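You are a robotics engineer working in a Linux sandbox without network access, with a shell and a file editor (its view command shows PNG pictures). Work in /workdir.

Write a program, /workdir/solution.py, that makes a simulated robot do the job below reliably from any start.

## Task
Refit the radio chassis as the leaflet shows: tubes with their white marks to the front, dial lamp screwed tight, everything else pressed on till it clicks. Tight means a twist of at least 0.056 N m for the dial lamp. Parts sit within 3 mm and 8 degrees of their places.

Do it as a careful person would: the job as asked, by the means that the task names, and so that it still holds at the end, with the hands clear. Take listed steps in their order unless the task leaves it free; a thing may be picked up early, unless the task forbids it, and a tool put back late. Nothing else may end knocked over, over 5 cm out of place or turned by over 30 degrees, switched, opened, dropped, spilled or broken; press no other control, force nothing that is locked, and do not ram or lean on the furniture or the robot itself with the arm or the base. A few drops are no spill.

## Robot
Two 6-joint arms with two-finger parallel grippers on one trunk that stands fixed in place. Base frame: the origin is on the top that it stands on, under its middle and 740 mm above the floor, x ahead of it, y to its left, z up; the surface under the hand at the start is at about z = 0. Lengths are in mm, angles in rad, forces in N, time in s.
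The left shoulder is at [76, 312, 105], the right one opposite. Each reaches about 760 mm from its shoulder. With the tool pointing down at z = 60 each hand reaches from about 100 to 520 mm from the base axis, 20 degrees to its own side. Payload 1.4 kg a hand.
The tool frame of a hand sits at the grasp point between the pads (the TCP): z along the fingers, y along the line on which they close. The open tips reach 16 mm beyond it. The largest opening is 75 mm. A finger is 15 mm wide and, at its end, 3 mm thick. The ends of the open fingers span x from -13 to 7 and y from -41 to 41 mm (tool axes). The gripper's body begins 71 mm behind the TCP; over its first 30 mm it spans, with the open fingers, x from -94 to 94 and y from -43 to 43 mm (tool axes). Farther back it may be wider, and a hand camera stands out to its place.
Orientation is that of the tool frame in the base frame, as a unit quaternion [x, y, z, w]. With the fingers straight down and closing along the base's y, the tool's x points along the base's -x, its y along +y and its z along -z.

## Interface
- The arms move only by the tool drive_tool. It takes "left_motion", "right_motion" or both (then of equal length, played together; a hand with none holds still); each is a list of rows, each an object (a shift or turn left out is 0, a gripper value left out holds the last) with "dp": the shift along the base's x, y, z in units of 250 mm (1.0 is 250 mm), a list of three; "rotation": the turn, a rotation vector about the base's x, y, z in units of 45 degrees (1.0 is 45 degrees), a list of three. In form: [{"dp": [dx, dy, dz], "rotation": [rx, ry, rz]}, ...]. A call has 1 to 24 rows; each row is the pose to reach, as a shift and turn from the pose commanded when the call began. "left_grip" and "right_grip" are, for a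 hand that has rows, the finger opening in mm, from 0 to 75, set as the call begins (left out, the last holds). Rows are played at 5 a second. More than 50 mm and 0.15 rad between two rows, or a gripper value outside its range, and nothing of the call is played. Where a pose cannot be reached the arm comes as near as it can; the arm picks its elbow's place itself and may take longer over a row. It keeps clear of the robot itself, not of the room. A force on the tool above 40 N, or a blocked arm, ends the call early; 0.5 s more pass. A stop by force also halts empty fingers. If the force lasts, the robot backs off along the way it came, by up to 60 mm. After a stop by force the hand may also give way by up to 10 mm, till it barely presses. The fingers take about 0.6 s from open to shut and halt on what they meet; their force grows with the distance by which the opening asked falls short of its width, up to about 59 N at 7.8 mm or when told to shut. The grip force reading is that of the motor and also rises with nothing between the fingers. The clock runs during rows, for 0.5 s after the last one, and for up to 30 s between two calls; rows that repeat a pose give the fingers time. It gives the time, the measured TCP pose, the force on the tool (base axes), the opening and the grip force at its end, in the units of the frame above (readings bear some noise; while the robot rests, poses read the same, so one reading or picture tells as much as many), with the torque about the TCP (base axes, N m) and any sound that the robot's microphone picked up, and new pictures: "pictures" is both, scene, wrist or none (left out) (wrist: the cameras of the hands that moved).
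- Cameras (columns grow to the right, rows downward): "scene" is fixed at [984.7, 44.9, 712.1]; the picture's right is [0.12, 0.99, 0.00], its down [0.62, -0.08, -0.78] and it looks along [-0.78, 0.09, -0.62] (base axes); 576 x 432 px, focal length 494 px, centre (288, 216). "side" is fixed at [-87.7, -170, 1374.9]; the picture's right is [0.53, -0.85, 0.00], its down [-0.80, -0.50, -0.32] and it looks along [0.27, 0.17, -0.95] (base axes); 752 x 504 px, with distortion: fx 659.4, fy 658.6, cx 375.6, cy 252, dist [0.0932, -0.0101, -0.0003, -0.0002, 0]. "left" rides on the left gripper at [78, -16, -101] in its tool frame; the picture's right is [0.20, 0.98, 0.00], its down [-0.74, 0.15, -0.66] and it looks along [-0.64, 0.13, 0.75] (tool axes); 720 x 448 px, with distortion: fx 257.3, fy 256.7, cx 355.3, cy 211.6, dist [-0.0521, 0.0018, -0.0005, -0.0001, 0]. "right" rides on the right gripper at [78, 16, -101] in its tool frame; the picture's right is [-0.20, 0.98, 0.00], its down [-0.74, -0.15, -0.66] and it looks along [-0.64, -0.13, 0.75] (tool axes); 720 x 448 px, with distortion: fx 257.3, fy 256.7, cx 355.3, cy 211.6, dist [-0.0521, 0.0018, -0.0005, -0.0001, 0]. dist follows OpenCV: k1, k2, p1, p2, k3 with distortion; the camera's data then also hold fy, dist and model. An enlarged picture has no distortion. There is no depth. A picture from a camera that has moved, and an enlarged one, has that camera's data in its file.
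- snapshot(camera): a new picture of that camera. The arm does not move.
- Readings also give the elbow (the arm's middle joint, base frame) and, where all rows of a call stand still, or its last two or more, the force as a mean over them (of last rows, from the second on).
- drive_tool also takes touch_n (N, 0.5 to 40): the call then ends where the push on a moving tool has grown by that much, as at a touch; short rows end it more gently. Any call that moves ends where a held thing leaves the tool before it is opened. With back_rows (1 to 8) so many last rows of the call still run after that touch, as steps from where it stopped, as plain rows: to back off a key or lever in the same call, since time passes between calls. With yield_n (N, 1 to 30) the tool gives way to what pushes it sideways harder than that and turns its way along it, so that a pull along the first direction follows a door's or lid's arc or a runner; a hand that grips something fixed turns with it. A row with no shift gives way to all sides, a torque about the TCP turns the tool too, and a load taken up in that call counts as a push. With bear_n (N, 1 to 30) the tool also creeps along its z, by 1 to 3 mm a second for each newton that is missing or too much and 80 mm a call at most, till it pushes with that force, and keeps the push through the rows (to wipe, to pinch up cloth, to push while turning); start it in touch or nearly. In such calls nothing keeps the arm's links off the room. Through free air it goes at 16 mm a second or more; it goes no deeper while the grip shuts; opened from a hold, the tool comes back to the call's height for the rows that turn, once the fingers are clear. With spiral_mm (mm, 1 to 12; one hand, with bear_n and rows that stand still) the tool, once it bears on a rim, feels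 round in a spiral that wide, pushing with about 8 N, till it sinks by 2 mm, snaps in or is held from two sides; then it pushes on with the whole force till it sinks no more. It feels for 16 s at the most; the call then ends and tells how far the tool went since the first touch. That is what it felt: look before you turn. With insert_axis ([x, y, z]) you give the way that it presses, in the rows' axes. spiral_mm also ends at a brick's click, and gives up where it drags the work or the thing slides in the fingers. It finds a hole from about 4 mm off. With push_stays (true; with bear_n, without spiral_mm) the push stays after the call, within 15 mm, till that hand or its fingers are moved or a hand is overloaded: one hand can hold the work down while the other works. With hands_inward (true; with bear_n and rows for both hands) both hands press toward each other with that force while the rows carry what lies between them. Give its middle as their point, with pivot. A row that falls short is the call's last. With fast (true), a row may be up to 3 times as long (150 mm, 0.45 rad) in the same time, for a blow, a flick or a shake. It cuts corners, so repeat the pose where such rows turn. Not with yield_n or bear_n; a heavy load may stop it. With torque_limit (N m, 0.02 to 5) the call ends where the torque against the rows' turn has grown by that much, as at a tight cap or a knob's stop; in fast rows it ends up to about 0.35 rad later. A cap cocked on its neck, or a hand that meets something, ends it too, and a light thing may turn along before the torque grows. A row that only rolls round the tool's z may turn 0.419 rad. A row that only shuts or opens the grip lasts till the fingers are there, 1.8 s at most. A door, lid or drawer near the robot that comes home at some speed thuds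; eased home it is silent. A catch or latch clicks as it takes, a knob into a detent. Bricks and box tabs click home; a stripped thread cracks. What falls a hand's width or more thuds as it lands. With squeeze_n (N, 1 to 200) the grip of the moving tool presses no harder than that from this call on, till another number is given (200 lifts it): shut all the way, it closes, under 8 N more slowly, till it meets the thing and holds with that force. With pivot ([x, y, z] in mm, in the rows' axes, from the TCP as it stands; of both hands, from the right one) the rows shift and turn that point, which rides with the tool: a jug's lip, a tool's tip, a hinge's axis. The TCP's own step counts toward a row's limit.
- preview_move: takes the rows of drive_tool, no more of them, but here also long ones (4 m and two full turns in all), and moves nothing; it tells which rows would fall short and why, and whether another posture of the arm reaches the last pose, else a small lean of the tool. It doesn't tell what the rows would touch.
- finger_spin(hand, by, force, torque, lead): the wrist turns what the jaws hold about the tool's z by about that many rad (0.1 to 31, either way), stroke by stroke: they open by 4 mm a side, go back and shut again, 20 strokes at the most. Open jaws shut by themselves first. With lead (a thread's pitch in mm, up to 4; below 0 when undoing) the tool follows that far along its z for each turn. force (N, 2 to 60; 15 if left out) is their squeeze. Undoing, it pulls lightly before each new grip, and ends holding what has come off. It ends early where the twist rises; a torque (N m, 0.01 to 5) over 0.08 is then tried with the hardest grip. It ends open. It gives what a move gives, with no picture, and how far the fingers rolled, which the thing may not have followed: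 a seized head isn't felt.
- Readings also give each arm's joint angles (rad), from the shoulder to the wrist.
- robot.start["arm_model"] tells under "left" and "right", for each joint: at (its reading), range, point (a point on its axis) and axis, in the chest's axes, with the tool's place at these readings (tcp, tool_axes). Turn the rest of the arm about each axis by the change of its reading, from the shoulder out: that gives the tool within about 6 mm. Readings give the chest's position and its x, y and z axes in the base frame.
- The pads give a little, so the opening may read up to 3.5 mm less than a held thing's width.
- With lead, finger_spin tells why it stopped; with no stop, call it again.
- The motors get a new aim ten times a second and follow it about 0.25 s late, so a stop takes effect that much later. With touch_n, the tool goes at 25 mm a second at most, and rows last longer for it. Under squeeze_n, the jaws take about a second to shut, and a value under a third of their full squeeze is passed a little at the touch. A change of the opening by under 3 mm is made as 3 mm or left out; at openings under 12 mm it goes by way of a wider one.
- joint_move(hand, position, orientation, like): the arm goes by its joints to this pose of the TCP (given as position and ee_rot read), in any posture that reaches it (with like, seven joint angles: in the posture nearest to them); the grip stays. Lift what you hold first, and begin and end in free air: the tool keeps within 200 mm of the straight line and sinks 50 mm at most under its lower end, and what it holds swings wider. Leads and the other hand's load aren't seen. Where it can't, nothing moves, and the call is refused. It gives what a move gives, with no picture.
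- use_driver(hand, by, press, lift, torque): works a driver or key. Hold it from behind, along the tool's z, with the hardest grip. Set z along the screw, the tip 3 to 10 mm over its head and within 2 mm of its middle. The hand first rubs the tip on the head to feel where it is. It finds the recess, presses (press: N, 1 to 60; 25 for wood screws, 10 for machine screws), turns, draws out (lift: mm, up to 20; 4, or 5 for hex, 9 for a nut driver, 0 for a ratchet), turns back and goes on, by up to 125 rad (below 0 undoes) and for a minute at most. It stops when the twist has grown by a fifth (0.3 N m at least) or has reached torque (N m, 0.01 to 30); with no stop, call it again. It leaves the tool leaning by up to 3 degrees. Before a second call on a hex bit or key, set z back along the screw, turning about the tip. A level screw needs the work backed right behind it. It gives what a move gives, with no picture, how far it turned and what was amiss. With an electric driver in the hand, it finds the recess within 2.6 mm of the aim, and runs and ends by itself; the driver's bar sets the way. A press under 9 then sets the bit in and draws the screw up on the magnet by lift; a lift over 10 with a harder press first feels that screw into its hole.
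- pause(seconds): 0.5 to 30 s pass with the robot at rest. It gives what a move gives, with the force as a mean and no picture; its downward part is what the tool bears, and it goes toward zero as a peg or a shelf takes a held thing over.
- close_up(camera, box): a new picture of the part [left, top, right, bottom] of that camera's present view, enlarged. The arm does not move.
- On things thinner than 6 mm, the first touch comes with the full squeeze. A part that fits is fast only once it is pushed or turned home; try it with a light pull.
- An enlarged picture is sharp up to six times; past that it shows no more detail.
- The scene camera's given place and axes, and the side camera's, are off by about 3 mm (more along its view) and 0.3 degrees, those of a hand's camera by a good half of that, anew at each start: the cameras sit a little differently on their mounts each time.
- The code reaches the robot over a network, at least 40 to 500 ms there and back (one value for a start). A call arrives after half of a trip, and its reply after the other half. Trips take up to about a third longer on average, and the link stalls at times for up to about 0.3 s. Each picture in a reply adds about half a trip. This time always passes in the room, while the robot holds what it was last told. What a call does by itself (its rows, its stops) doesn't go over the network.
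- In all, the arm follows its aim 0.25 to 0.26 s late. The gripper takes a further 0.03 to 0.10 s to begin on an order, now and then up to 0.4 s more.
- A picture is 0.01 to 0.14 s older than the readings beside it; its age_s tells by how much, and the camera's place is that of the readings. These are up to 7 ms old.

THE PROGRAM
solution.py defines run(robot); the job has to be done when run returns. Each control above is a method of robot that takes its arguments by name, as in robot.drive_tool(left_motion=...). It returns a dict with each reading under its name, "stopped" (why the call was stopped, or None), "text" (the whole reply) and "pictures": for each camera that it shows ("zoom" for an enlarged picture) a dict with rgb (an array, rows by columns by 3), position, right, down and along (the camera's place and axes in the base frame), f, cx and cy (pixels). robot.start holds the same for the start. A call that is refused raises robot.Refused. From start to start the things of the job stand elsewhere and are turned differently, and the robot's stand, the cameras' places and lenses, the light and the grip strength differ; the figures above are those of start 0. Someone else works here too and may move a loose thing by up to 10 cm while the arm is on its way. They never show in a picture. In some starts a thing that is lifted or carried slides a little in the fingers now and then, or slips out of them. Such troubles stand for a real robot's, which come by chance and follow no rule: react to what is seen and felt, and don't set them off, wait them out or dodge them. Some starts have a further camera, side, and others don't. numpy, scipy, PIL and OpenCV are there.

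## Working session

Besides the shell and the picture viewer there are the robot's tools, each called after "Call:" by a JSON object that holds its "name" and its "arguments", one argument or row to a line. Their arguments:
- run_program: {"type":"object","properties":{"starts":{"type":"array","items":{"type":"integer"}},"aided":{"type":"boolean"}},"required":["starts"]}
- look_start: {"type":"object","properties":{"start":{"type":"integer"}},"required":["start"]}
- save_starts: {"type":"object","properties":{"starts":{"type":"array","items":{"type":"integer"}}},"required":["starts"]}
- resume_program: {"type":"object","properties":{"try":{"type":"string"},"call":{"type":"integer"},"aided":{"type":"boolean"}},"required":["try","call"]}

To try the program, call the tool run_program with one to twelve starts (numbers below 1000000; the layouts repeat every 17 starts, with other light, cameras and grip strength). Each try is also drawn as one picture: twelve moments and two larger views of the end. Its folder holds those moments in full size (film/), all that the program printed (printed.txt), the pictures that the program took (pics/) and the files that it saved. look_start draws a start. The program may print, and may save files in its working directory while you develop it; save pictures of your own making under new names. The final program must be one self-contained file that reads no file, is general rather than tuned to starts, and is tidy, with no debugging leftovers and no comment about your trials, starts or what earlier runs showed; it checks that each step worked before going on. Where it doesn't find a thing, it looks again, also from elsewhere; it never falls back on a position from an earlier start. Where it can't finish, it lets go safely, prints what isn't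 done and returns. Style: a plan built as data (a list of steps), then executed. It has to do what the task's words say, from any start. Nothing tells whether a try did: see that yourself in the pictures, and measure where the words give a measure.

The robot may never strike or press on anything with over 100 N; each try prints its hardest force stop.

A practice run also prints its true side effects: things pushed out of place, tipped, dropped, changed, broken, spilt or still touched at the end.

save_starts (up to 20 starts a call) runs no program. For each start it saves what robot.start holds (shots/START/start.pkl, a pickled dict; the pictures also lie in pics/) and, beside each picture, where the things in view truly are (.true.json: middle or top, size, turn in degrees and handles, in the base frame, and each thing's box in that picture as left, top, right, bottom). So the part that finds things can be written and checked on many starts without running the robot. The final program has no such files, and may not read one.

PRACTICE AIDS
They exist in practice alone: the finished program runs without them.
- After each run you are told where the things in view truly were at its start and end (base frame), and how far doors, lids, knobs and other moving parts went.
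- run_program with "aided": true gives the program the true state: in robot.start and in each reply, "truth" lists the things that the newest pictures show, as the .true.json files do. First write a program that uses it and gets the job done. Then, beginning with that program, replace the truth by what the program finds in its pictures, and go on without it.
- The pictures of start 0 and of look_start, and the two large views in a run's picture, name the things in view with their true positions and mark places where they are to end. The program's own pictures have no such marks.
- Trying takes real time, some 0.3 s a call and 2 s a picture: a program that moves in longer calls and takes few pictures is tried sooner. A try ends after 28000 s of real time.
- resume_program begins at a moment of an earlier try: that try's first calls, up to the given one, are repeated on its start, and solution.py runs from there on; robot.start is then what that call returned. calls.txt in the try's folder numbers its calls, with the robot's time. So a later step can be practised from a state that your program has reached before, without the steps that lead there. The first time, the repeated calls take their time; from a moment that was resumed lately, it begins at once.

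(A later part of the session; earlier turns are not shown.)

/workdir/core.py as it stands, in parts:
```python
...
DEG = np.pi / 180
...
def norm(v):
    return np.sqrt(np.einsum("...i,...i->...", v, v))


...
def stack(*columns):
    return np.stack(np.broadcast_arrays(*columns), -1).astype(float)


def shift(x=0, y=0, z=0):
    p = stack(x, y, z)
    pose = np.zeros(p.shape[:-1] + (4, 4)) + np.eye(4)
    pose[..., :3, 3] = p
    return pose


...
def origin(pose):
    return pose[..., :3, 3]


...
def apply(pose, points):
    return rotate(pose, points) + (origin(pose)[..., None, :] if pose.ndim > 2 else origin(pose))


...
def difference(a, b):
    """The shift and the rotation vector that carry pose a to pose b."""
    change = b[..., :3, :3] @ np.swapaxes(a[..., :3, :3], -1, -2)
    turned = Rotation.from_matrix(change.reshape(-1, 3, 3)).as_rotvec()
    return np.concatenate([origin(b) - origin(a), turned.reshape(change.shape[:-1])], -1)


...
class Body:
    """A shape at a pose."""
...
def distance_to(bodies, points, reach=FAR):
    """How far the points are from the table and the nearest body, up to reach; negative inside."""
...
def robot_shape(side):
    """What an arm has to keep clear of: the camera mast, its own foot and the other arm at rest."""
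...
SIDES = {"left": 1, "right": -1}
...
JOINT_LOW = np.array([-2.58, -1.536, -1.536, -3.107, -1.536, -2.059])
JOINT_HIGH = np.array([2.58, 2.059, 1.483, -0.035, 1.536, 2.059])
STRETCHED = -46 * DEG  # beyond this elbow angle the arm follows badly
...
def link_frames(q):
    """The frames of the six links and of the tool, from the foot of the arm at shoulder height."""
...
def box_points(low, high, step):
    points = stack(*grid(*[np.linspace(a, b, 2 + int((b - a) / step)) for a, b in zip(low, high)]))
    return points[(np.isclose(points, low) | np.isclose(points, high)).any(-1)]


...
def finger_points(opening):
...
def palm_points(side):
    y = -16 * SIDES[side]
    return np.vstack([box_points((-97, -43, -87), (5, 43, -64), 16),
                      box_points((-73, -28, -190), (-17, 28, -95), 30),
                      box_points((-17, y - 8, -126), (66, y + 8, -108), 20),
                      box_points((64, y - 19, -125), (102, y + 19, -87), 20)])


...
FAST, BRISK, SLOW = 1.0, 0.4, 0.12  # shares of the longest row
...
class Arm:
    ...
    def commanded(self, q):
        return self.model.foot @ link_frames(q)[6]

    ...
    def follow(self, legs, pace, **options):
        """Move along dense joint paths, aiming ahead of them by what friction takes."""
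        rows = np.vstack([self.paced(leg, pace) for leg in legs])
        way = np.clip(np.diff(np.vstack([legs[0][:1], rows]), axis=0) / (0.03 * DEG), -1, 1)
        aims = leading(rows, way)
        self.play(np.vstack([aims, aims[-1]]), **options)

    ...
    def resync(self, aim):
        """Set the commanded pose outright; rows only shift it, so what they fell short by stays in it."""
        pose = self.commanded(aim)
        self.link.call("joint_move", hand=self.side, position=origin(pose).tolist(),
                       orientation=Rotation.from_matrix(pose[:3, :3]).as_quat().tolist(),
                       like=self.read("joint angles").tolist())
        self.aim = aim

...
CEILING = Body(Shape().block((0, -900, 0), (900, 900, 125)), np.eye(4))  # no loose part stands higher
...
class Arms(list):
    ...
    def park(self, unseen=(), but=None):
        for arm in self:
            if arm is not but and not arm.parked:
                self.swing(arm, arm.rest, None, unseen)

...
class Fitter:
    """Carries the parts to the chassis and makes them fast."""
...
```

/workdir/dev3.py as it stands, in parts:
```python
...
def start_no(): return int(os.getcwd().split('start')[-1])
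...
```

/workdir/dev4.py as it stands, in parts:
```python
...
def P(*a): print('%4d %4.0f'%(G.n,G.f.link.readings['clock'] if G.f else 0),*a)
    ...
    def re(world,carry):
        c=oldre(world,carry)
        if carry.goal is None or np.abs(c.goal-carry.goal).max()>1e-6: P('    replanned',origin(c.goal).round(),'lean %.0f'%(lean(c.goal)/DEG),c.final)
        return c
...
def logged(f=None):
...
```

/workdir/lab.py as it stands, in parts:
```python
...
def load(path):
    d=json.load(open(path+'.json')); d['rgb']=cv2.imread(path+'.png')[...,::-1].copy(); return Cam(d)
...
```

```bash
cd /workdir && cat > t51.py <<'E'
from dev4 import *
import glob,re
for run in sorted(glob.glob('runs/01[678]_*')):
    try: L=pickle.load(open(run+'/log.pkl','rb'))
    except Exception: continue
    for l in open(run+'/log.txt'):
        if "robot's body" in l and l[:4].strip().isdigit():
            n=int(l[:4]); e=next(x for x in L if x['n']==n); side='left' if 'left hand' in l else 'right'
            q=np.array(e['state'][side+'_joint angles'])[[0,1,3,4,5,6]]-np.array([0,0,1,1,1,0])*np.pi/2
            if side=='left': q=q*(-1,1,1,1,-1,-1)
            foot=shift(60,300*SIDES[side],105); F=[foot@f for f in link_frames(q)]; T=F[6]
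            palm=apply(T,palm_points(side)); fin=apply(T,finger_points(40)); rb=Body(robot_shape(SIDES[side]),np.eye(4))
            d=distance_to([rb],palm+(0,0,0),60); i=d.argmin()
            print(run[5:],n,side[0],'q',(q/DEG).round(),'tcp',origin(T).round(),'wrist',origin(F[4]).round(),'palm gap %.0f at'%d[i],palm[i].round(),palm_points(side)[i].round(),re.search('short by.*rad',l).group()[9:])
E
python3 t51.py
```

```text
016_start2 1198 l q [-49. -28.  42. -17.   1.  -2.] tcp [134. 207.  95.] wrist [159. 184. 264.] palm gap 26 at [ 64. 289. 175.] [102.   3. -87.] 1.0 mm and 0.105 rad
016_start2 1199 l q [-50. -28.  42. -17.   1.  -1.] tcp [134. 207.  94.] wrist [159. 184. 263.] palm gap 25 at [ 66. 290. 175.] [102.   3. -87.] 2.0 mm and 0.105 rad
016_start2 1201 l q [-21. -38.  42.  -9.   1. -34.] tcp [133. 244. 112.] wrist [165. 260. 280.] palm gap 24 at [114. 287. 173.] [  5.  43. -64.] 4.0 mm and 0.122 rad
016_start2 1202 l q [-37. -34.  45. -16.   2.  -7.] tcp [136. 230.  94.] wrist [164. 222. 264.] palm gap 22 at [ 44. 291. 171.] [102.   3. -87.] 3.0 mm and 0.087 rad
016_start2 1203 l q [-37. -34.  45. -16.   2.  -7.] tcp [136. 230.  94.] wrist [164. 222. 264.] palm gap 22 at [ 44. 291. 171.] [102.   3. -87.] 3.0 mm and 0.087 rad
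018_start100 459 l q [-109.   -8.   41.  -15.  -45.   63.] tcp [147. 108. 136.] wrist [ -6. 113. 215.] palm gap 42 at [ 17.  65. 125.] [-97.  43. -87.] 13.0 mm and 0.017 rad
018_start100 463 l q [-109.  -10.   36.   -9.  -45.   63.] tcp [146. 106. 160.] wrist [ -6. 112. 239.] palm gap 41 at [ 16.  64. 149.] [-97.  43. -87.] 7.0 mm and 0.0 rad
018_start100 467 l q [-109.  -11.   30.   -5.  -46.   63.] tcp [145.  97. 190.] wrist [ -6. 107. 271.] palm gap 30 at [ 15.  53. 184.] [-97.  43. -87.] 9.0 mm and 0.017 rad
018_start100 470 l q [-109.  -11.   30.   -6.  -46.   63.] tcp [144.  95. 187.] wrist [ -7. 106. 268.] palm gap 29 at [ 14.  52. 181.] [-97.  43. -87.] 14.0 mm and 0.017 rad
018_start100 473 l q [-109.  -11.   30.   -6.  -46.   63.] tcp [144.  95. 187.] wrist [ -7. 106. 268.] palm gap 28 at [ 14.  52. 181.] [-97.  43. -87.] 14.0 mm and 0.017 rad
018_start21 592 r q [ 26. -34.  49. -19. -13. -75.] tcp [ 180. -247.   75.] wrist [ 176. -244.  247.] palm gap 32 at [ 140. -278.  146.] [  5.  43. -76.] 8.0 mm and 0.0 rad
018_start27 114 l q [ 74. -36.  69. -74.  -3.  -7.] tcp [121. 520.  26.] wrist [103. 446. 180.] palm gap 14 at [ 96. 388.  24.] [102.   3. -87.] 7.0 mm and 0.0 rad
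018_start27 386 l q [-98.  -8.  46. -31. -46.  42.] tcp [176. 120. 102.] wrist [ 31.  97. 191.] palm gap 33 at [  9.  57. 203.] [ -73.   28. -190.] 2.0 mm and 0.105 rad
018_start27 390 l q [-100.   -8.   42.  -24.  -47.   52.] tcp [176. 115. 125.] wrist [ 26.  97. 207.] palm gap 35 at [ -2.  60. 212.] [ -73.   28. -190.] 10.0 mm and 0.157 rad
018_start27 394 l q [-101.   -9.   43.  -21.  -48.   61.] tcp [177. 113. 131.] wrist [ 23. 103. 207.] palm gap 44 at [ -9.  69. 206.] [ -73.   28. -190.] 7.0 mm and 0.052 rad
018_start27 401 l q [-103.   -1.   54.  -36.  -50.   73.] tcp [177. 112.  73.] wrist [ 19. 114. 140.] palm gap 33 at [66. 75. 33.] [-97.  43. -64.] 8.0 mm and 0.0 rad
018_start28 125 l q [-5. -8. 40. -8.  3. -1.] tcp [147. 284.  86.] wrist [254. 284. 220.] palm gap 43 at [124. 292. 191.] [ 64.   3. -87.] 1.0 mm and 0.087 rad
018_start28 134 l q [-43. -17.  39.  -9. -11.  -6.] tcp [148. 256.  99.] wrist [190. 180. 248.] palm gap 40 at [ 80. 240. 188.] [ 64. -35. -87.] 2.0 mm and 0.14 rad
018_start28 143 l q [-42. -16.  39.  -9. -11.  -6.] tcp [148. 256.  98.] wrist [191. 180. 246.] palm gap 40 at [ 81. 240. 188.] [ 64. -35. -87.] 1.0 mm and 0.14 rad
018_start28 152 l q [ -3. -24.  46. -14.   1. -61.] tcp [165. 251.  76.] wrist [211. 291. 237.] palm gap 28 at [135. 271. 145.] [  5.  43. -64.] 8.0 mm and 0.122 rad
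018_start28 161 l q [-27. -24.  39. -10.  -1.  -1.] tcp [150. 258. 106.] wrist [202. 229. 267.] palm gap 48 at [ 84. 250. 197.] [ 64. -35. -87.] 2.0 mm and 0.105 rad
018_start30 435 l q [-99.  -9.  41. -24. -37.  55.] tcp [161. 116. 104.] wrist [ 27.  95. 211.] palm gap 32 at [  1.  57. 219.] [ -73.   28. -190.] 4.0 mm and 0.122 rad
018_start30 439 l q [-100.   -9.   37.  -18.  -38.   58.] tcp [162. 114. 128.] wrist [ 24.  94. 229.] palm gap 34 at [ -5.  58. 234.] [ -73.   28. -190.] 6.0 mm and 0.052 rad
018_start30 446 l q [-107.    0.   53.  -33.  -45.   66.] tcp [157. 119.  62.] wrist [  4. 117. 140.] palm gap 30 at [44. 79. 30.] [-97.  43. -64.] 3.0 mm and 0.0 rad
018_start33 626 r q [ 12. -24.  39.  -8.  -2.   0.] tcp [ 147. -277.  106.] wrist [ 212. -269.  265.] palm gap 46 at [ 151. -278.  170.] [  5.   0. -64.] 5.0 mm and 0.105 rad
018_start33 635 r q [-14. -25.  44. -12.  -6.  30.] tcp [ 161. -283.   92.] wrist [ 208. -337.  248.] palm gap 24 at [ 133. -319.  154.] [  5. -43. -64.] 10.0 mm and 0.017 rad
018_start33 642 r q [ 21. -25.  40.  -8.   6.  34.] tcp [ 148. -260.  103.] wrist [ 203. -246.  265.] palm gap 35 at [ 138. -291.  173.] [  5. -43. -64.] 8.0 mm and 0.122 rad
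018_start33 651 r q [-24.   1.  39. -12. -19. -18.] tcp [ 172. -304.   69.] wrist [ 257. -389.  193.] palm gap 27 at [ 117. -340.  170.] [ 83.  -3. -87.] 13.0 mm and 0.035 rad
018_start33 660 r q [-36.  -4.  48. -16. -18.  14.] tcp [ 156. -292.   60.] wrist [ 210. -407.  177.] palm gap 29 at [ 136. -296.  166.] [ 64.  -3. -87.] 4.0 mm and 0.14 rad
018_start33 669 r q [-24.   1.  39. -12. -19. -17.] tcp [ 173. -305.   68.] wrist [ 258. -389.  191.] palm gap 26 at [ 101. -338.  176.] [102.  -3. -87.] 13.0 mm and 0.035 rad
018_start41 605 r q [-49.  -1.  43. -11. -28.  -5.] tcp [ 170. -314.   82.] wrist [ 190. -451.  185.] palm gap 34 at [ 123. -334.  177.] [ 64.  -3. -87.] 4.0 mm and 0.087 rad
018_start41 609 r q [-51.  -2.  41.  -7. -28.  -7.] tcp [ 168. -319.   92.] wrist [ 185. -455.  196.] palm gap 41 at [ 119. -339.  187.] [ 64.  -3. -87.] 4.0 mm and 0.0 rad
018_start41 618 r q [-15. -54.  56. -29. -10.  31.] tcp [ 195. -283.   89.] wrist [ 142. -322.  248.] palm gap 14 at [ 124. -314.  147.] [  5. -43. -87.] 22.0 mm and 0.017 rad
```

View /workdir/runs/018_start30/film.png

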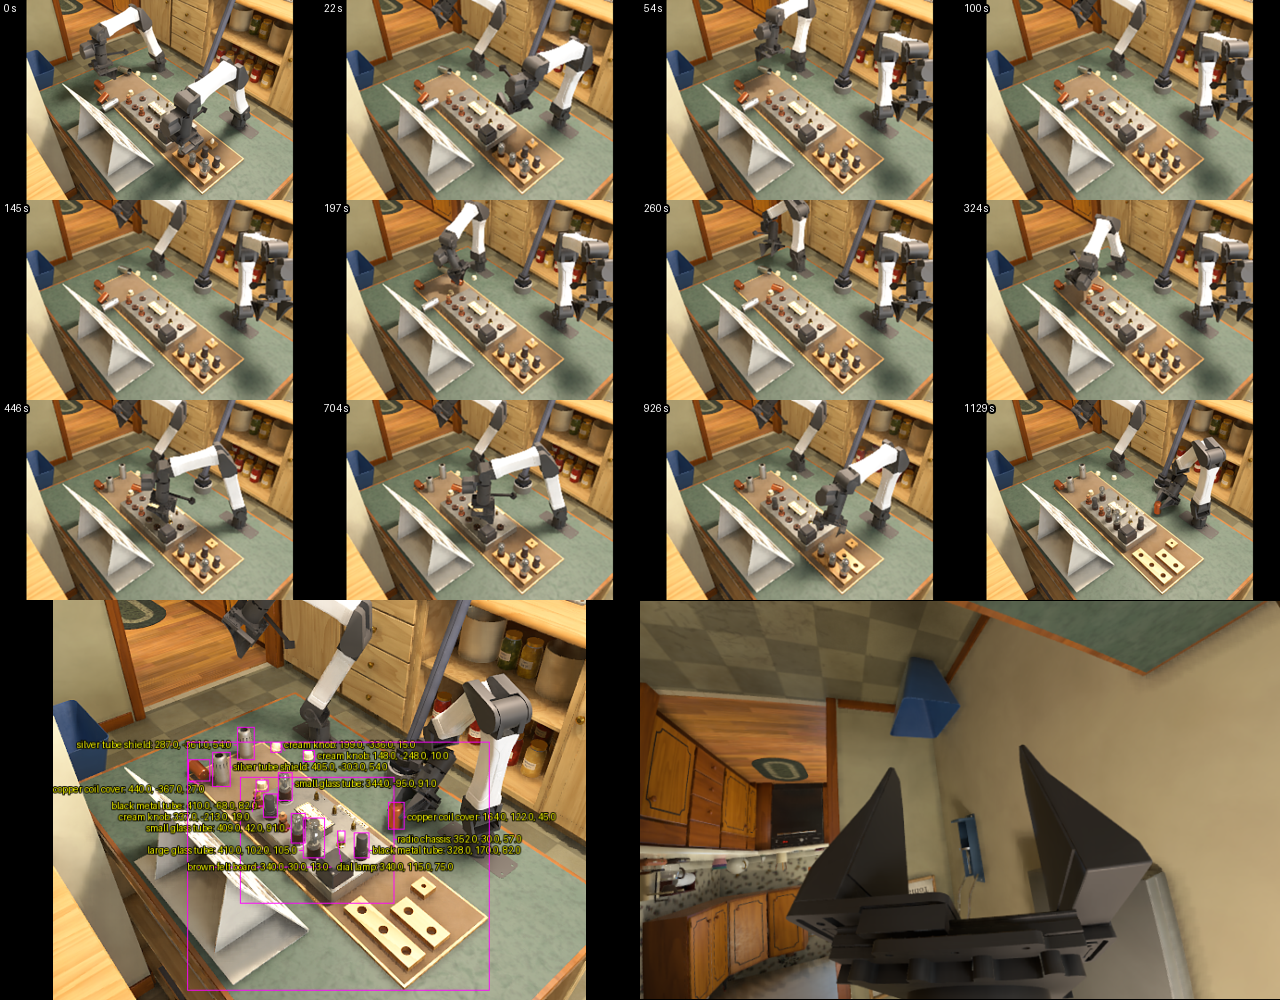

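```bash
cd /workdir && cat > solution.py <<'E'
import sys,os; os.environ['OMP_NUM_THREADS']=os.environ['OPENBLAS_NUM_THREADS']='1'; sys.path.insert(0,'/workdir')
from dev4 import *
def probe(robot):
    f=Fitter(robot); f.arms.park([CEILING]); arm=f.arms[start_no()%2]; rng=np.random.default_rng(start_no()); out=[]
    home=np.array([0,0,0.1,-0.5,0,0.]); arm.follow([np.linspace(arm.q,home,40)],FAST); arm.resync(home); home=arm.aim
    t0=time.time()
    def gap(q):
        T=arm.commanded(q); w=apply(arm.model.foot,np.stack([origin(x) for x in link_frames(q)[3:5]],-2))
        up=shift(z=500); rb=[Body(arm.robot.shape,up)]
        return np.minimum(distance_to(rb,apply(up@T,np.vstack([arm.palm,finger_points(40)]))).min(-1),distance_to(rb,w+(0,0,500)).min(-1)-35)
    while time.time()-t0<420:
        q=rng.uniform(JOINT_LOW+.05,JOINT_HIGH-.05,(3000,6)); T=arm.commanded(q)
        q=q[(T[:,2,2]<-.3)&(T[:,2,3]>5)&(T[:,2,3]<260)&(T[:,0,3]>20)&(q[:,2]>STRETCHED)&(apply(T,arm.palm)[...,2].min(1)>0)]
        g=gap(q); q=q[(g<25)&(g>-10)]
        for t in q:
            path=np.linspace(home,t,200); g=gap(path); i=np.argmax(g<50)
            rows=np.vstack([np.linspace(home,path[max(i-8,1)],7)[1:],np.linspace(path[max(i-8,1)],t,19)[1:]])
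            steps=difference(arm.commanded(home),arm.commanded(rows))
            try: r=robot.preview_move(**{arm.side+'_motion':[{'dp':(s[:3]/250).tolist(),'rotation':(s[3:]/(45*DEG)).tolist()} for s in steps]})
            except robot.Refused as e: print('refused',e); continue
            out.append((arm.side,rows,r['text']))
            if len(out)<6: print(r['text'],list(r))
            if time.time()-t0>420: break
    pickle.dump(out,open('probe.pkl','wb')); print(len(out))
run=logged(probe)
E
python3 -c "import solution"; grep -vE "look|  fit " runs/018_start25/log.txt | sed -n '20,200p' | cut -c1-200
```

```text
  38  119   MISSING knob 1
  40  125   MISSING knob 1
  40  125   MISSING knob 1
  42  136   MISSING knob 1
  45  149   MISSING knob 1
  49  163   found knob@[ 130. -441.   10.] lean 0 T[-0.  1. -0.] z10 tilt 0 yaw 90.0
  49  163   plan lamp@[264. 206.  33.] lean 0  left  h25 pitch   10 -> SEAT [339.  12.  56.] lean 0 cost 0.8  q [-21. -11.  40. -31. -10. -99.] | [-47.  26. -12. -27.  -0.  -4.] 0.1s
  53  176   again True [0.84, 0.0, 0.0, 0.0, 0.0] lamp@[264. 205.  33.] lean 0 turned 0 T[1. 1. 0.] z33 tilt 0 yaw 0.0
  53  176   plan lamp@[264. 205.  33.] lean 0 insp left  h25 pitch   10 -> SEAT [339.  12.  56.] lean 0 cost 0.6  q [-21. -11.  40. -31. -10. -99.] | [-47.  26. -12. -27.  -0.  -4.] 0.1s
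  53  176 TAKE real 329 cpu 60
  59  184     grip 0 -> 15.3
  61  186 DELIVER real 344 cpu 60
  70  199     hover 67.25 [ 0.1  0.3 13.4] [0.2 0.3 0.2] miss 0.4 T[-1. -0.  1.] z91 tilt 0 yaw 240.0
  72  203     press 2 [ 0.9 -0.2  1.9] [0.5 0.3 0.2] F [ 2.9 -2.1  4.8] w 15.3 T[-1.  0.  1.] z80 tilt 0 yaw 240.0
  75  206     grip 37 -> 37.2
  86  246    [finger_spin] fingers rolled: 0.052 | strokes: 3 | stopped: the arm has no room for the strokes
  88  249     grip 37 -> 37.1
  93  288    [finger_spin] fingers rolled: 0.035 | strokes: 2 | stopped: the grip shut on nothing
  95  289     grip 37 -> 37.2
 102  324    [finger_spin] fingers rolled: 0.052 | strokes: 3 | stopped: the arm has no room for the strokes
 104  326     grip 37 -> 37.4
 111  359    [finger_spin] fingers rolled: 0.384 | strokes: 3 | stopped: the arm has no room for the strokes
 113  362     grip 37 -> 36.5
 120  394    [finger_spin] fingers rolled: 0.401 | strokes: 3 | stopped: the arm has no room for the strokes
 122  396     grip 37 -> 37.2
 127  427    [finger_spin] fingers rolled: 0.367 | strokes: 3 | stopped: the arm has no room for the strokes
 129  430     grip 37 -> 37.2
 134  461    [finger_spin] fingers rolled: 0.052 | strokes: 3 | stopped: the arm has no room for the strokes
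 136  463     grip 37 -> 37.2
 144  501    [finger_spin] fingers rolled: 0.052 | strokes: 3 | stopped: the arm has no room for the strokes
 146  503     grip 37 -> 36.5
 154  536    [finger_spin] fingers rolled: 0.052 | strokes: 3 | stopped: the arm has no room for the strokes
 156  539     grip 37 -> 37.2
 161  570    [finger_spin] fingers rolled: 0.052 | strokes: 3 | stopped: the arm has no room for the strokes
 163  572     grip 37 -> 37.2
 168  605    [finger_spin] fingers rolled: 0.052 | strokes: 3 | stopped: the arm has no room for the strokes
 170  607     grip 37 -> 36.5
 177  682    [finger_spin] fingers rolled: 0.227 | strokes: 3
 179  684     grip 37 -> 37.0
Setback in 'screw the dial lamp tight': the lamp did not get tight.
 182  689 RECOVER real 1165 cpu 65
 184  691     grip 51 -> 51.0
 199  732    [finger_spin] fingers rolled: 0.367 | strokes: 3 | stopped: the arm has no room for the strokes
 201  735     grip 37 -> 37.2
 209  769    [finger_spin] fingers rolled: 0.367 | strokes: 3 | stopped: the arm has no room for the strokes
 211  772     grip 37 -> 37.2
 218  848    [finger_spin] stopped: the force on the tool changed by as much as was asked; the commanded pose is now the measured one | fingers rolled: 0.489 | strokes: 3
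 220  851     grip 37 -> 37.0
Setback in 'screw the dial lamp tight': the dial lamp is not where it was.
 222  854 RECOVER real 1438 cpu 66
 224  856     grip 51 -> 51.0
 225  858 DOUBT real 1441 cpu 66
 231  872   again False [0.0, 0.0, 0.0, 0.0, 0.0] lamp@[338.   9.  78.] lean 4 turned 4 T[-5.  0.  2.] z80 tilt 0 yaw 157.0
 231  872   found lamp@[ 521. -225.   15.] lean 89 T[-188.  235.   65.] z80 tilt 0 yaw 157.0
 231  872 FIT lamp (-12, 85) real 1457 cpu 67
 231  872   plan lamp@[ 521. -225.   15.] lean 89  RESCUE right cost 13.1 0.4s
 235  884   again False [0.0, 0.0, 0.0, 0.0, 0.0] lamp@[ 527. -226.   14.] lean 88 turned 4 T[-194.  235.   66.] z80 tilt 0 yaw 157.0
 235  884   found lamp@[517. -56.  15.] lean 94 T[-184.   65.   65.] z80 tilt 0 yaw 157.0
 235  884   plan lamp@[517. -56.  15.] lean 94  left  h25 pitch -140 -> SEAT [339.  12.  56.] lean 0 cost inf  q [ -24.   92.  -24. -218.   45.  -50.] | [-40. 118. -76. 103.  23.  30.] 0.4s
 244  914   again False [0.0, 0.47, 0.45, 0.0, 0.0] lamp@[519. -61.  39.] lean 13 turned 100 T[-186.   70.   41.] z80 tilt 0 yaw 157.0
 244  914   found lamp@[514. 120.  30.] lean 6 T[-182. -110.   50.] z80 tilt 0 yaw 157.0
Traceback (most recent call last):
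  File "/workdir/dev4.py", line 106, in run
    try: (f or core.run)(robot)
         ~~~~~~~~~~~~~~~^^^^^^^
  File "/workdir/core.py", line 2028, in run
    while steps and succeeds(fitter, steps[0]):
                    ~~~~~~~~^^^^^^^^^^^^^^^^^^
  File "/workdir/core.py", line 2018, in succeeds
    step.action(fitter, *step.arguments)
    ~~~~~~~~~~~^^^^^^^^^^^^^^^^^^^^^^^^^
  File "/workdir/core.py", line 1943, in tighten
    self.fit(kind, place)
    ~~~~~~~~^^^^^^^^^^^^^
  File "/workdir/dev4.py", line 10, in <lambda>
    old=getattr(cls,name); setattr(cls,name,lambda *a,**k: f(old,*a,**k)); return f
                                                           ~^^^^^^^^^^^^
  File "/workdir/dev4.py", line 85, in w
    def w(old,s,*a,name=name): P(name.upper(),*[x for x in a if isinstance(x,(str,tuple)) and not isinstance(x,Carry)],'real %.0f cpu %.0f'%(time.time()-G.t0,time.process_time())); return old(s,*a)
                                                                                                                                                                                            ~~~^^^^^^
  File "/workdir/core.py", line 1761, in fit
    self.pick(kind, self.world.seat(kind, place))
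    ~~~~~~~~~^^^^^^^^^^^^^^^^^^^^^^^^^^^^^^^^^^^^
  File "/workdir/core.py", line 1773, in pick
    carry, part = min(((self.plan(part, seat), part) for part in self.world.loose(kind)),
                  ~~~^^^^^^^^^^^^^^^^^^^^^^^^^^^^^^^^^^^^^^^^^^^^^^^^^^^^^^^^^^^^^^^^^^^^
  File "/workdir/core.py", line 1773, in <genexpr>
    carry, part = min(((self.plan(part, seat), part) for part in self.world.loose(kind)),
                        ~~~~~~~~~^^^^^^^^^^^^
  File "/workdir/dev4.py", line 10, in <lambda>
    old=getattr(cls,name); setattr(cls,name,lambda *a,**k: f(old,*a,**k)); return f
                                                           ~^^^^^^^^^^^^
  File "/workdir/dev4.py", line 82, in _
    t=time.process_time(); c=old(s,part,seat,due); P('  plan',ps(part),'insp' if part.inspected else '',describe(c,part) if c.goal is not None else 'RESCUE %s cost %.1f'%(c.arm.side,c.cost),'%.1fs'%(t
                             ~~~^^^^^^^^^^^^^^^^^
  File "/workdir/core.py", line 1786, in plan
    carry = min(carry, plan_rescue(self.arms, self.world, part), key=lambda carry: carry.cost)
                       ~~~~~~~~~~~^^^^^^^^^^^^^^^^^^^^^^^^^^^^^
  File "/workdir/core.py", line 1385, in plan_rescue
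    best = fair[costs.argmin()]
                ~~~~~~~~~~~~^^
ValueError: attempt to get argmin of an empty sequence
real 1505 cpu 71
```

Call:
{"name": "run_program", "arguments": {
  "starts": [2,3],
  "aided": true
}}

```text
start 2: the program ran to its end; ended at 187 s after 837 calls; force stops 0; side effects: none; picture: runs/019_start2/film.png
truly, at the start (base frame, mm): radio chassis middle [367.0, 138.0, 57.0], turned -91.0 degrees; large glass tube middle [439.0, 506.0, 67.0], turned -91.0 degrees; small glass tube middle [437.0, 441.0, 53.0], turned -71.0 degrees; small glass tube middle [436.0, 376.0, 53.0], turned -106.0 degrees; black metal tube middle [364.0, 508.0, 44.0], turned -116.0 degrees; black metal tube middle [362.0, 443.0, 44.0], turned -81.0 degrees; silver tube shield middle [375.0, -220.0, 29.0], turned 108.0 degrees; silver tube shield middle [450.0, -273.0, 28.0], turned 150.0 degrees; copper coil cover middle [425.0, -94.0, 27.0], turned 126.0 degrees; copper coil cover middle [225.0, -81.0, 27.0], turned 69.0 degrees; cream knob middle [273.0, -274.0, 19.0], turned 101.0 degrees; cream knob middle [170.0, -181.0, 10.0], turned 56.0 degrees; cream knob middle [237.0, -208.0, 19.0], turned 177.0 degrees; dial lamp middle [287.0, 420.0, 33.0], turned -91.0 degrees; brown felt board middle [355.0, 138.0, 13.0], turned -91.0 degrees; radio leaflet middle [618.0, 159.0, 133.0], turned -93.0 degrees
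truly, at the end (base frame, mm): radio chassis middle [367.0, 138.0, 57.0], turned -91.0 degrees; large glass tube middle [439.0, 506.0, 67.0], turned -91.0 degrees; small glass tube middle [437.0, 441.0, 53.0], turned -71.0 degrees; small glass tube middle [436.0, 376.0, 53.0], turned -106.0 degrees; black metal tube middle [364.0, 508.0, 44.0], turned -116.0 degrees; black metal tube middle [362.0, 443.0, 44.0], turned -81.0 degrees; silver tube shield middle [375.0, -220.0, 29.0], turned 108.0 degrees; silver tube shield middle [450.0, -273.0, 28.0], turned 150.0 degrees; copper coil cover middle [425.0, -94.0, 27.0], turned 126.0 degrees; copper coil cover middle [225.0, -81.0, 27.0], turned 69.0 degrees; cream knob middle [273.0, -274.0, 19.0], turned 101.0 degrees; cream knob middle [170.0, -181.0, 10.0], turned 56.0 degrees; cream knob middle [237.0, -208.0, 19.0], turned 177.0 degrees; dial lamp middle [287.0, 420.0, 33.0], turned -91.0 degrees; brown felt board middle [355.0, 138.0, 13.0], turned -91.0 degrees; radio leaflet middle [618.0, 159.0, 133.0], turned -93.0 degrees
0 setbacks | 833 | real 436 cpu 7

start 3: the program ran to its end; ended at 210 s after 729 calls; force stops 0; side effects: none; picture: runs/019_start3/film.png
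truly, at the start (base frame, mm): radio chassis middle [352.0, 130.0, 57.0], turned -90.0 degrees; large glass tube middle [415.0, 500.0, 67.0], turned -90.0 degrees; small glass tube middle [415.0, 435.0, 53.0], turned -70.0 degrees; small glass tube middle [415.0, 370.0, 53.0], turned -105.0 degrees; black metal tube middle [340.0, 500.0, 44.0], turned -115.0 degrees; black metal tube middle [340.0, 435.0, 44.0], turned -80.0 degrees; silver tube shield middle [346.0, -98.0, 29.0], turned -1.0 degrees; silver tube shield middle [598.0, -127.0, 20.0], turned -177.0 degrees; copper coil cover middle [398.0, -268.0, 27.0], turned -45.0 degrees; copper coil cover middle [296.0, -213.0, 27.0], turned -39.0 degrees; cream knob middle [200.0, -98.0, 16.0], turned -153.0 degrees; cream knob middle [259.0, -278.0, 19.0], turned 46.0 degrees; cream knob middle [215.0, -200.0, 19.0], turned -133.0 degrees; dial lamp middle [265.0, 410.0, 33.0], turned -90.0 degrees; brown felt board middle [340.0, 130.0, 13.0], turned -90.0 degrees
truly, at the end (base frame, mm): radio chassis middle [352.0, 130.0, 57.0], turned -90.0 degrees; large glass tube middle [415.0, 500.0, 67.0], turned -90.0 degrees; small glass tube middle [415.0, 435.0, 53.0], turned -70.0 degrees; small glass tube middle [415.0, 370.0, 53.0], turned -105.0 degrees; black metal tube middle [340.0, 500.0, 44.0], turned -115.0 degrees; black metal tube middle [340.0, 435.0, 44.0], turned -80.0 degrees; silver tube shield middle [346.0, -98.0, 29.0], turned -1.0 degrees; silver tube shield middle [598.0, -127.0, 20.0], turned -177.0 degrees; copper coil cover middle [398.0, -268.0, 27.0], turned -45.0 degrees; copper coil cover middle [296.0, -213.0, 27.0], turned -39.0 degrees; cream knob middle [200.0, -98.0, 16.0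], turned -153.0 degrees; cream knob middle [259.0, -278.0, 19.0], turned 46.0 degrees; cream knob middle [215.0, -200.0, 19.0], turned -133.0 degrees; dial lamp middle [265.0, 410.0, 33.0], turned -90.0 degrees; brown felt board middle [340.0, 130.0, 13.0], turned -90.0 degrees
0 setbacks | 725 | real 436 cpu 7
```

```bash
cd /workdir && head -c 3500 runs/019_start2/log.txt; python3 - <<'E'
import pickle,re,collections
c=collections.Counter()
for s in (2,3):
    for side,rows,t in pickle.load(open(f'runs/019_start{s}/probe.pkl','rb')):
        c[re.sub(r'[-\d.]+','#',t)[:150]]+=1
for k,v in c.most_common(12): print(v,k)
E
```

```text
every row is in reach ['stopped', 'text', 'every row is in reach', 'truth', 'pictures']
left hand would fall short: row 24 (row 24: the arm would meet the robot's body; short by 8.0 mm and 0.035 rad; no clear posture reaches the last pose from here; it does with the tool turned by [-0.157, 0.105, -0.192] rad about the base axes) ['stopped', 'text', 'left hand would fall short', 'truth', 'pictures']
every row is in reach ['stopped', 'text', 'every row is in reach', 'truth', 'pictures']
every row is in reach ['stopped', 'text', 'every row is in reach', 'truth', 'pictures']
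every row is in reach ['stopped', 'text', 'every row is in reach', 'truth', 'pictures']
833
real 436 cpu 7
960 every row is in reach
88 left hand would fall short: row # (row #: the arm would meet the robot's body; short by # mm and # rad; no clear posture reaches the last pose from he
84 right hand would fall short: row # (row #: the arm would meet the robot's body; short by # mm and # rad; no clear posture reaches the last pose from h
77 left hand would fall short: row #, # (row #: the arm would meet the robot's body; short by # mm and # rad; no clear posture reaches the last pose from
61 right hand would fall short: row #, # (row #: the arm would meet the robot's body; short by # mm and # rad; no clear posture reaches the last pose fro
56 left hand would fall short: row #, #, # (row #: the arm would meet the robot's body; short by # mm and # rad; no clear posture reaches the last pose f
38 right hand would fall short: row #, #, # (row #: the arm would meet the robot's body; short by # mm and # rad; no clear posture reaches the last pose 
23 left hand would fall short: row #, #, #, # (row #: the arm would meet the robot's body; short by # mm and # rad; no clear posture reaches the last pos
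21 right hand would fall short: row #, #, #, # (row #: the arm would meet the robot's body; short by # mm and # rad; no clear posture reaches the last po
14 left hand would fall short: row #, #, #, #, # (row #: the arm would meet the robot's body; short by # mm and # rad; no clear posture reaches the last 
14 right hand would fall short: row #, #, #, #, # (row #: the arm would meet the robot's body; short by # mm and # rad; no clear posture reaches the last
9 left hand would fall short: row # (row #: the arm would meet the other arm; short by # mm and # rad; no clear posture reaches the last pose from here;
```

```bash
cd /workdir && cat > t52.py <<'E'
from dev4 import *
import re,glob
def load():
    B,F=[],[]
    for fn in sorted(glob.glob('runs/*/probe.pkl')):
        for side,rows,t in pickle.load(open(fn,'rb')):
            m=re.search(r'\(row (\d+): ([^;]*); short by ([\d.]+) mm and ([\d.]+)',t)
            k=int(m.group(1))-1 if m else 24
            if m and 'body' in m.group(2): B.append((side,rows[k],float(m.group(3)),float(m.group(4)),k))
            if k>0: F.append((side,rows[k-1],bool(m)))
    return B,F
def seg(P,a,b):
    t=((P-a)@(b-a)/((b-a)@(b-a))).clip(0,1); return norm(P-a-t[:,None]*(b-a)),t
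def feats(side,q):
    foot=shift(60,300*SIDES[side],105); Fr=[foot@f for f in link_frames(q)]; L=np.vstack([palm_points(side),finger_points(75)]); P=apply(Fr[6],L)
    fore=np.linspace(origin(Fr[2]),origin(Fr[3]),8); wr=np.linspace(origin(Fr[3]),origin(Fr[4]),4)
    m=norm(P[:,:2]); u,tu=seg(P,origin(Fr[1]),origin(Fr[2])); f,tf=seg(P,np.array([60,300*SIDES[side],0.]),origin(foot))
    return dict(m=m.min(),mp=L[m.argmin()],mz=P[m.argmin(),2],u=u.min(),up=L[u.argmin()],tu=tu[u.argmin()],f=f.min(),fp=L[f.argmin()],fz=P[f.argmin(),2],w=norm(np.vstack([fore,wr])[:,:2]).min())
if __name__=='__main__':
    B,F=load(); print(len(B),len(F))
    R=[(feats(s,q),a,b,k) for s,q,a,b,k in B]
    for f,a,b,k in R[:70]: print('mast %3.0f z%3.0f %-18s upper %3.0f t%.2f %-18s foot %3.0f z%3.0f %-18s wrist %3.0f | %.0f %.2f row %d'%(f['m'],f['mz'],f['mp'].round(),f['u'],f['tu'],f['up'].round(),f['f'],f['fz'],f['fp'].round(),f['w'],a,b,k))
E
python3 t52.py
```

```text
531 1558
mast 339 z215 [ -73.  -28. -190.] upper  60 t0.00 [  16.  -24. -126.] foot  79 z161 [ -17.  -28. -166.] wrist 133 | 8 0.04 row 23
mast 237 z234 [-97. -66. -63.]   upper  35 t0.21 [ 83. -35. -87.]   foot  52 z141 [ 83. -35. -87.]   wrist 306 | 7 0.04 row 23
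mast  19 z141 [ -73.  -28. -142.] upper  99 t0.00 [ 102.    3. -125.] foot 117 z 91 [ 102.    3. -125.] wrist  58 | 13 0.05 row 19
mast  62 z113 [-97. -66. -63.]   upper 251 t0.53 [ -73.  -28. -190.] foot 304 z113 [-97. -66. -63.]   wrist 163 | 27 4.40 row 22
mast 141 z178 [ -73.   28. -190.] upper  51 t0.17 [  64.  -35. -125.] foot  70 z 69 [  7. -66. -63.]   wrist 178 | 2 0.07 row 21
mast  14 z104 [-97.  66. -63.]   upper 144 t0.00 [-35. -66. -63.]   foot 162 z 96 [-35. -66. -63.]   wrist 105 | 4 0.04 row 19
mast 209 z 88 [ -73.   28. -190.] upper  46 t0.00 [ -73.  -28. -142.] foot  51 z 77 [-97. -43. -87.]   wrist 237 | 3 3.30 row 23
mast  33 z233 [-97.  14. -87.]   upper 120 t0.65 [ 102.  -35. -125.] foot 188 z200 [  7. -66. -63.]   wrist  89 | 4 0.04 row 23
mast 358 z102 [-97. -66. -63.]   upper  41 t0.00 [-97. -66. -63.]   foot  52 z102 [-97. -66. -63.]   wrist 313 | 11 0.09 row 21
mast  76 z223 [-97. -66. -63.]   upper  37 t0.00 [ 102.  -16. -125.] foot  56 z115 [ 102.  -16. -125.] wrist 204 | 15 0.07 row 19
mast 305 z181 [102. -35. -87.]   upper  21 t0.27 [102. -16. -87.]   foot  80 z179 [102. -16. -87.]   wrist 298 | 7 0.02 row 21
mast 319 z241 [ -73.  -28. -190.] upper  39 t0.00 [-76. -66. -63.]   foot  57 z120 [-76. -66. -63.]   wrist 216 | 9 0.04 row 21
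mast  82 z 82 [  7. -40.  16.]   upper  63 t0.00 [ -17.   28. -166.] foot  82 z132 [ -17.   28. -166.] wrist 269 | 25 0.09 row 22
mast  99 z107 [-97.  66. -63.]   upper  44 t0.00 [-35. -66. -63.]   foot  64 z104 [-35. -66. -63.]   wrist 183 | 11 0.17 row 20
mast 349 z 87 [ 102.  -35. -125.] upper  44 t0.00 [  83.  -35. -125.] foot  49 z 87 [ 102.  -35. -125.] wrist 226 | 10 0.04 row 23
mast 108 z 78 [-35. -66. -63.]   upper 242 t1.00 [ 102.  -35. -125.] foot 401 z105 [  7. -66. -63.]   wrist  24 | 12 0.04 row 22
mast 248 z142 [-97. -66. -63.]   upper  34 t0.00 [  7. -64. -47.]   foot  52 z120 [  7. -64. -55.]   wrist 306 | 12 0.07 row 23
mast  40 z 82 [-97. -43. -87.]   upper 111 t0.00 [ 102.    3. -125.] foot 117 z 49 [ 102.  -35. -125.] wrist  81 | 3 0.02 row 19
mast 340 z111 [-97. -66. -63.]   upper  42 t0.07 [-97. -66. -63.]   foot  65 z111 [-97. -66. -63.]   wrist 349 | 3 0.04 row 22
mast  37 z269 [ -73.   28. -190.] upper 100 t0.66 [ 102.  -35. -125.] foot 145 z165 [  7. -64. -47.]   wrist  60 | 4 0.05 row 21
mast 326 z 64 [ 7. 40. 16.]      upper  43 t0.05 [  7.  64. -47.]   foot  57 z 53 [-13.  42.   7.]   wrist 412 | 7 0.10 row 20
mast 258 z176 [102.   3. -87.]   upper  31 t0.30 [  83.    3. -125.] foot  45 z 68 [  7.  66. -63.]   wrist 296 | 13 0.14 row 21
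mast  22 z159 [-97.  43. -87.]   upper  93 t0.10 [ 102.  -35. -125.] foot 109 z150 [ 102.  -35. -125.] wrist 107 | 13 0.10 row 21
mast 324 z147 [-55. -66. -63.]   upper  38 t0.00 [  7. -48. -17.]   foot  58 z128 [  7. -58. -37.]   wrist 273 | 9 0.04 row 21
mast 325 z164 [ -17.   28. -190.] upper  48 t0.00 [ -17.   28. -142.] foot  66 z124 [ -17.   28. -142.] wrist 182 | 15 0.12 row 23
mast  18 z165 [-34.  48. -17.]   upper  97 t0.00 [ -73.  -28. -190.] foot 115 z147 [ -73.  -28. -190.] wrist 170 | 30 5.71 row 23
mast 108 z195 [ -73.  -28. -190.] upper  63 t0.00 [  83.    3. -106.] foot  57 z 46 [102.   3. -87.]   wrist 124 | 6 0.16 row 21
mast 214 z 40 [ 7. 40. 16.]      upper  40 t0.00 [-97.  66. -63.]   foot  39 z 71 [-97.  66. -63.]   wrist 299 | 11 0.12 row 23
mast 290 z208 [102.   3. -87.]   upper  45 t0.00 [ 7. 45. -7.]      foot  65 z 94 [ 7. 42.  7.]      wrist 232 | 4 0.04 row 22
mast 229 z162 [-97. -66. -63.]   upper  33 t0.00 [  7. -66. -63.]   foot  49 z127 [  7. -66. -63.]   wrist 304 | 12 0.09 row 22
mast 144 z139 [ 102.    3. -125.] upper  36 t0.00 [-35.  66. -63.]   foot  55 z109 [-35.  66. -63.]   wrist 271 | 14 0.07 row 22
mast  20 z223 [ -73.  -28. -142.] upper 102 t0.22 [ 102.    3. -125.] foot 129 z149 [102.   3. -87.]   wrist  60 | 10 0.05 row 19
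mast 372 z 74 [ 102.  -35. -125.] upper  56 t0.00 [ 102.  -35. -125.] foot  66 z 74 [ 102.  -35. -125.] wrist 248 | 4 0.04 row 22
mast 309 z221 [-97. -66. -63.]   upper  36 t0.00 [ 83. -35. -87.]   foot  54 z107 [ 83. -35. -87.]   wrist 166 | 8 0.07 row 20
mast 408 z  4 [-97.  66. -63.]   upper 102 t0.00 [-14.  66. -63.]   foot 105 z 45 [-35.  66. -63.]   wrist 296 | 7 0.10 row 22
mast  38 z134 [-56.  58. -37.]   upper 120 t0.03 [ -45.  -28. -190.] foot 136 z188 [ -45.  -28. -190.] wrist 169 | 21 5.31 row 22
mast   8 z 83 [  3. -40.  16.]   upper 194 t0.00 [ 102.  -35. -125.] foot 211 z 73 [ 102.  -35. -125.] wrist 154 | 27 0.12 row 23
mast  92 z146 [-97.  66. -63.]   upper  92 t0.00 [-14. -66. -63.]   foot 100 z 59 [  7. -66. -63.]   wrist 210 | 5 0.04 row 21
mast 132 z 91 [  7. -66. -63.]   upper  46 t0.00 [  7.  66. -63.]   foot  64 z 94 [  7.  66. -63.]   wrist 200 | 10 0.00 row 21
mast 212 z164 [-97. -66. -63.]   upper  33 t0.51 [ 102.  -35. -125.] foot  41 z130 [  7. -66. -63.]   wrist 294 | 10 0.10 row 23
mast   9 z 80 [-97. -66. -63.]   upper  79 t0.00 [ 102.  -16. -125.] foot  89 z 65 [ 102.  -35. -125.] wrist 106 | 21 0.10 row 23
mast 121 z179 [102. -35. -87.]   upper  32 t0.00 [-51.  64. -47.]   foot  48 z126 [-51.  64. -47.]   wrist 236 | 17 0.04 row 23
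mast 125 z 53 [ 7. 38. 16.]      upper  75 t0.00 [ -45.   28. -142.] foot  79 z 21 [-97.  66. -63.]   wrist 294 | 14 0.09 row 21
mast 385 z 79 [-12. -64. -47.]   upper  73 t0.00 [  7. -64. -47.]   foot  84 z 32 [  7. -40.  16.]   wrist 361 | 9 0.04 row 23
mast  65 z119 [-35. -66. -63.]   upper 222 t1.00 [ 102.  -35. -125.] foot 360 z145 [  7. -66. -63.]   wrist  39 | 22 0.09 row 23
mast 404 z 40 [  7. -40.  16.]   upper  93 t0.06 [  7. -64. -47.]   foot  98 z 40 [  7. -40.  16.]   wrist 373 | 11 0.04 row 21
mast 326 z135 [  7.  64. -47.]   upper  43 t0.00 [  7.  38. -17.]   foot  56 z 69 [ 7. 38. 16.]      wrist 244 | 13 0.10 row 22
mast 112 z222 [ -73.  -28. -190.] upper  27 t0.33 [ 102.  -35. -106.] foot  75 z171 [ 83. -35. -87.]   wrist 143 | 4 0.05 row 23
mast 133 z277 [ -73.  -28. -190.] upper  33 t0.19 [ 102.  -35. -106.] foot  61 z155 [102. -35. -87.]   wrist 178 | 5 0.09 row 21
mast 235 z162 [ 102.    3. -125.] upper  36 t0.00 [  7.  66. -63.]   foot  55 z117 [  7.  66. -63.]   wrist 282 | 9 0.05 row 20
mast 208 z 57 [  7. -66. -63.]   upper  41 t0.00 [  83.    3. -125.] foot  44 z 63 [102.   3. -87.]   wrist 259 | 15 0.02 row 23
mast  89 z128 [-97. -66. -63.]   upper  95 t0.17 [102. -35. -87.]   foot 112 z 56 [  7. -40.  16.]   wrist 188 | 6 0.04 row 21
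mast  15 z 56 [ 7. 43.  1.]      upper 126 t0.00 [ -73.   28. -190.] foot 145 z142 [ -73.   28. -190.] wrist 153 | 24 0.09 row 23
mast 226 z221 [102.   3. -87.]   upper  55 t0.58 [ 102.    3. -125.] foot  62 z111 [-14.  66. -63.]   wrist 176 | 7 0.14 row 22
mast 212 z240 [ -45.  -28. -190.] upper  16 t0.29 [ 102.  -35. -106.] foot  65 z167 [102. -35. -87.]   wrist 248 | 10 0.10 row 19
mast 170 z208 [102.   3. -87.]   upper  50 t0.00 [-76.  66. -63.]   foot  68 z 95 [-76.  66. -63.]   wrist 299 | 6 0.05 row 22
mast   7 z218 [-97. -40. -63.]   upper 100 t0.43 [ 102.  -35. -125.] foot 156 z216 [102. -35. -87.]   wrist  95 | 21 0.12 row 21
mast 144 z251 [ -73.  -28. -190.] upper  29 t0.20 [ 102.  -35. -125.] foot  58 z156 [ 102.  -35. -106.] wrist 190 | 5 0.12 row 23
mast 324 z112 [ 102.  -35. -125.] upper  48 t0.00 [  64.  -35. -125.] foot  56 z119 [  83.  -35. -125.] wrist 129 | 20 0.05 row 22
mast  41 z205 [ -73.   28. -166.] upper 113 t0.55 [ 102.  -35. -125.] foot 157 z146 [  7. -66. -63.]   wrist  70 | 10 0.09 row 20
mast 102 z101 [ -5. -40.  16.]   upper  34 t0.00 [ 102.  -16. -125.] foot  50 z116 [ 102.  -35. -125.] wrist 245 | 24 0.10 row 22
mast 391 z 82 [  7.  66. -63.]   upper  78 t0.00 [  7.  66. -63.]   foot  88 z 82 [  7.  66. -63.]   wrist 321 | 7 0.17 row 20
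mast 332 z148 [ 102.  -35. -125.] upper  43 t0.19 [ 102.  -35. -125.] foot  58 z133 [ 102.  -35. -106.] wrist 225 | 13 0.04 row 22
mast 351 z 71 [-97.  66. -63.]   upper  51 t0.00 [-97.  43. -87.]   foot  50 z 71 [-97.  66. -63.]   wrist 240 | 7 5.86 row 23
mast 371 z 85 [-97.  66. -63.]   upper  53 t0.00 [-51.  64. -47.]   foot  72 z 98 [-51.  64. -47.]   wrist 283 | 3 2.57 row 21
mast 228 z166 [102.   3. -87.]   upper  37 t0.01 [-32.  64. -47.]   foot  57 z 81 [-34.  48. -17.]   wrist 302 | 10 0.07 row 23
mast 399 z 53 [ 7. 40. 16.]      upper  88 t0.00 [  7.  48. -17.]   foot  93 z 53 [ 7. 40. 16.]      wrist 372 | 8 0.09 row 18
mast 157 z171 [102. -35. -87.]   upper  37 t0.00 [  7.  66. -63.]   foot  54 z127 [  7.  66. -63.]   wrist 302 | 8 0.05 row 23
mast  27 z170 [ -73.   28. -190.] upper  94 t0.53 [ 102.  -35. -125.] foot 124 z110 [  7. -64. -47.]   wrist  37 | 10 0.16 row 20
mast 221 z173 [ -73.  -28. -190.] upper  45 t0.00 [  64.  -35. -125.] foot  52 z102 [  83.  -35. -125.] wrist 267 | 12 0.09 row 22
```

```bash
cd /workdir && cat > t53.py <<'E'
from t52 import *
from scipy.optimize import minimize
def real():
    out=[]
    for run in sorted(glob.glob('runs/0[12]*')):
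        try: L=pickle.load(open(run+'/log.pkl','rb'))
        except Exception: continue
        for l in open(run+'/log.txt'):
            if "robot's body" in l and l[:4].strip().isdigit():
                n=int(l[:4]); e=next(x for x in L if x['n']==n); side='left' if 'left hand' in l else 'right'
                q=np.array(e['state'][side+'_joint angles'])[[0,1,3,4,5,6]]-np.array([0,0,1,1,1,0])*np.pi/2
                if side=='left': q=q*(-1,1,1,1,-1,-1)
                out.append((run[5:],n,side,q,e['state'][side+'_grip_width']))
    return out
GR=['tip','back','body','motor','rod','cam','wrist','fore']
def groups(side,q,opening=75):
    foot=shift(60,300*SIDES[side],105); Fr=[foot@f for f in link_frames(q)]; y=-16*SIDES[side]; fp=finger_points(opening)
    L=[fp[fp[:,2]>-20],fp[fp[:,2]<=-20],box_points((-97,-43,-87),(5,43,-64),12),box_points((-73,-28,-190),(-17,28,-95),15),box_points((-17,y-8,-126),(66,y+8,-108),20),box_points((64,y-19,-125),(102,y+19,-87),13)]
    return [apply(Fr[6],l) for l in L]+[np.linspace(origin(Fr[3]),origin(Fr[4]),5),np.linspace(origin(Fr[2]),origin(Fr[3]),12)],Fr
OB=['mast','mastfoot','foot','shoulder','upper','plate']
def table(side,q,opening=75):
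    G_,Fr=groups(side,q,opening); c=np.array([60,300*SIDES[side],0.]); s=origin(Fr[1]); ax=Fr[1][:3,1]; T=np.zeros((len(G_),len(OB)))
    for i,P in enumerate(G_):
        r=norm(P[:,:2]); rf=norm((P-c)[:,:2])
        T[i]=[r.min(),np.hypot(np.maximum(r-52,0),np.maximum(P[:,2]-45,0)).min(),np.hypot(np.maximum(rf-40,0),np.maximum(P[:,2]-70,0)).min(),seg(P,s-20*ax,s+20*ax)[0].min(),seg(P,s,origin(Fr[2]))[0].min(),norm(np.maximum(np.abs(P-c)-(40,100,10),0)).min()]
    T[7,2:]=999
    return T
if __name__=='__main__':
    for run,n,side,q,o in real():
        T=table(side,q,o); print(run,n,int(o),*['%s:%s %.0f'%(OB[j],GR[T[:,j].argmin()],T[:,j].min()) for j in range(6) if T[:,j].min()<80])
    B,F=load(); B=[b for b in B if b[3]<1]
    X=np.array([table(b[0],b[1]) for b in B]+[table(f[0],f[1]) for f in F]); y=np.r_[np.ones(len(B)),np.zeros(len(F))]
    def margin(p,X): return (X-p[:8,None]-p[None,8:]).reshape(len(X),-1)
    def loss(p):
        m=-3*np.log(np.exp(-margin(p,X)/3).sum(1)); z=m/4
        return np.logaddexp(0,np.where(y==1,z,-z)).clip(0,4).sum()+1e-3*(p[:6]**2).sum()
    p=minimize(loss,np.r_[np.zeros(6),25,25,35,10,10,35,35,10]).x; print(dict(zip(GR+OB,p.round())),loss(p))
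    m=margin(p,X).min(1); print('blocked',np.percentile(m[y==1],[5,25,50,75,90,95,99,100]),'free',np.percentile(m[y==0],[0,1,5,25,50]))
    for i in np.argsort(-m*y)[:15]: T=X[i]; print('%.0f'%m[i],B[i][0],(B[i][1]/DEG).round(),B[i][2:],*['%s:%s %.0f'%(OB[j],GR[T[:,j].argmin()],T[:,j].min()) for j in range(6) if T[:,j].min()<90])
E
python3 t53.py
```

```text
Traceback (most recent call last):
  File "/workdir/t53.py", line 29, in <module>
    for run,n,side,q,o in real():
                          ~~~~^^
  File "/workdir/t53.py", line 8, in real
    for l in open(run+'/log.txt'):
             ~~~~^^^^^^^^^^^^^^^^
FileNotFoundError: [Errno 2] No such file or directory: 'runs/010_start13/log.txt'
```

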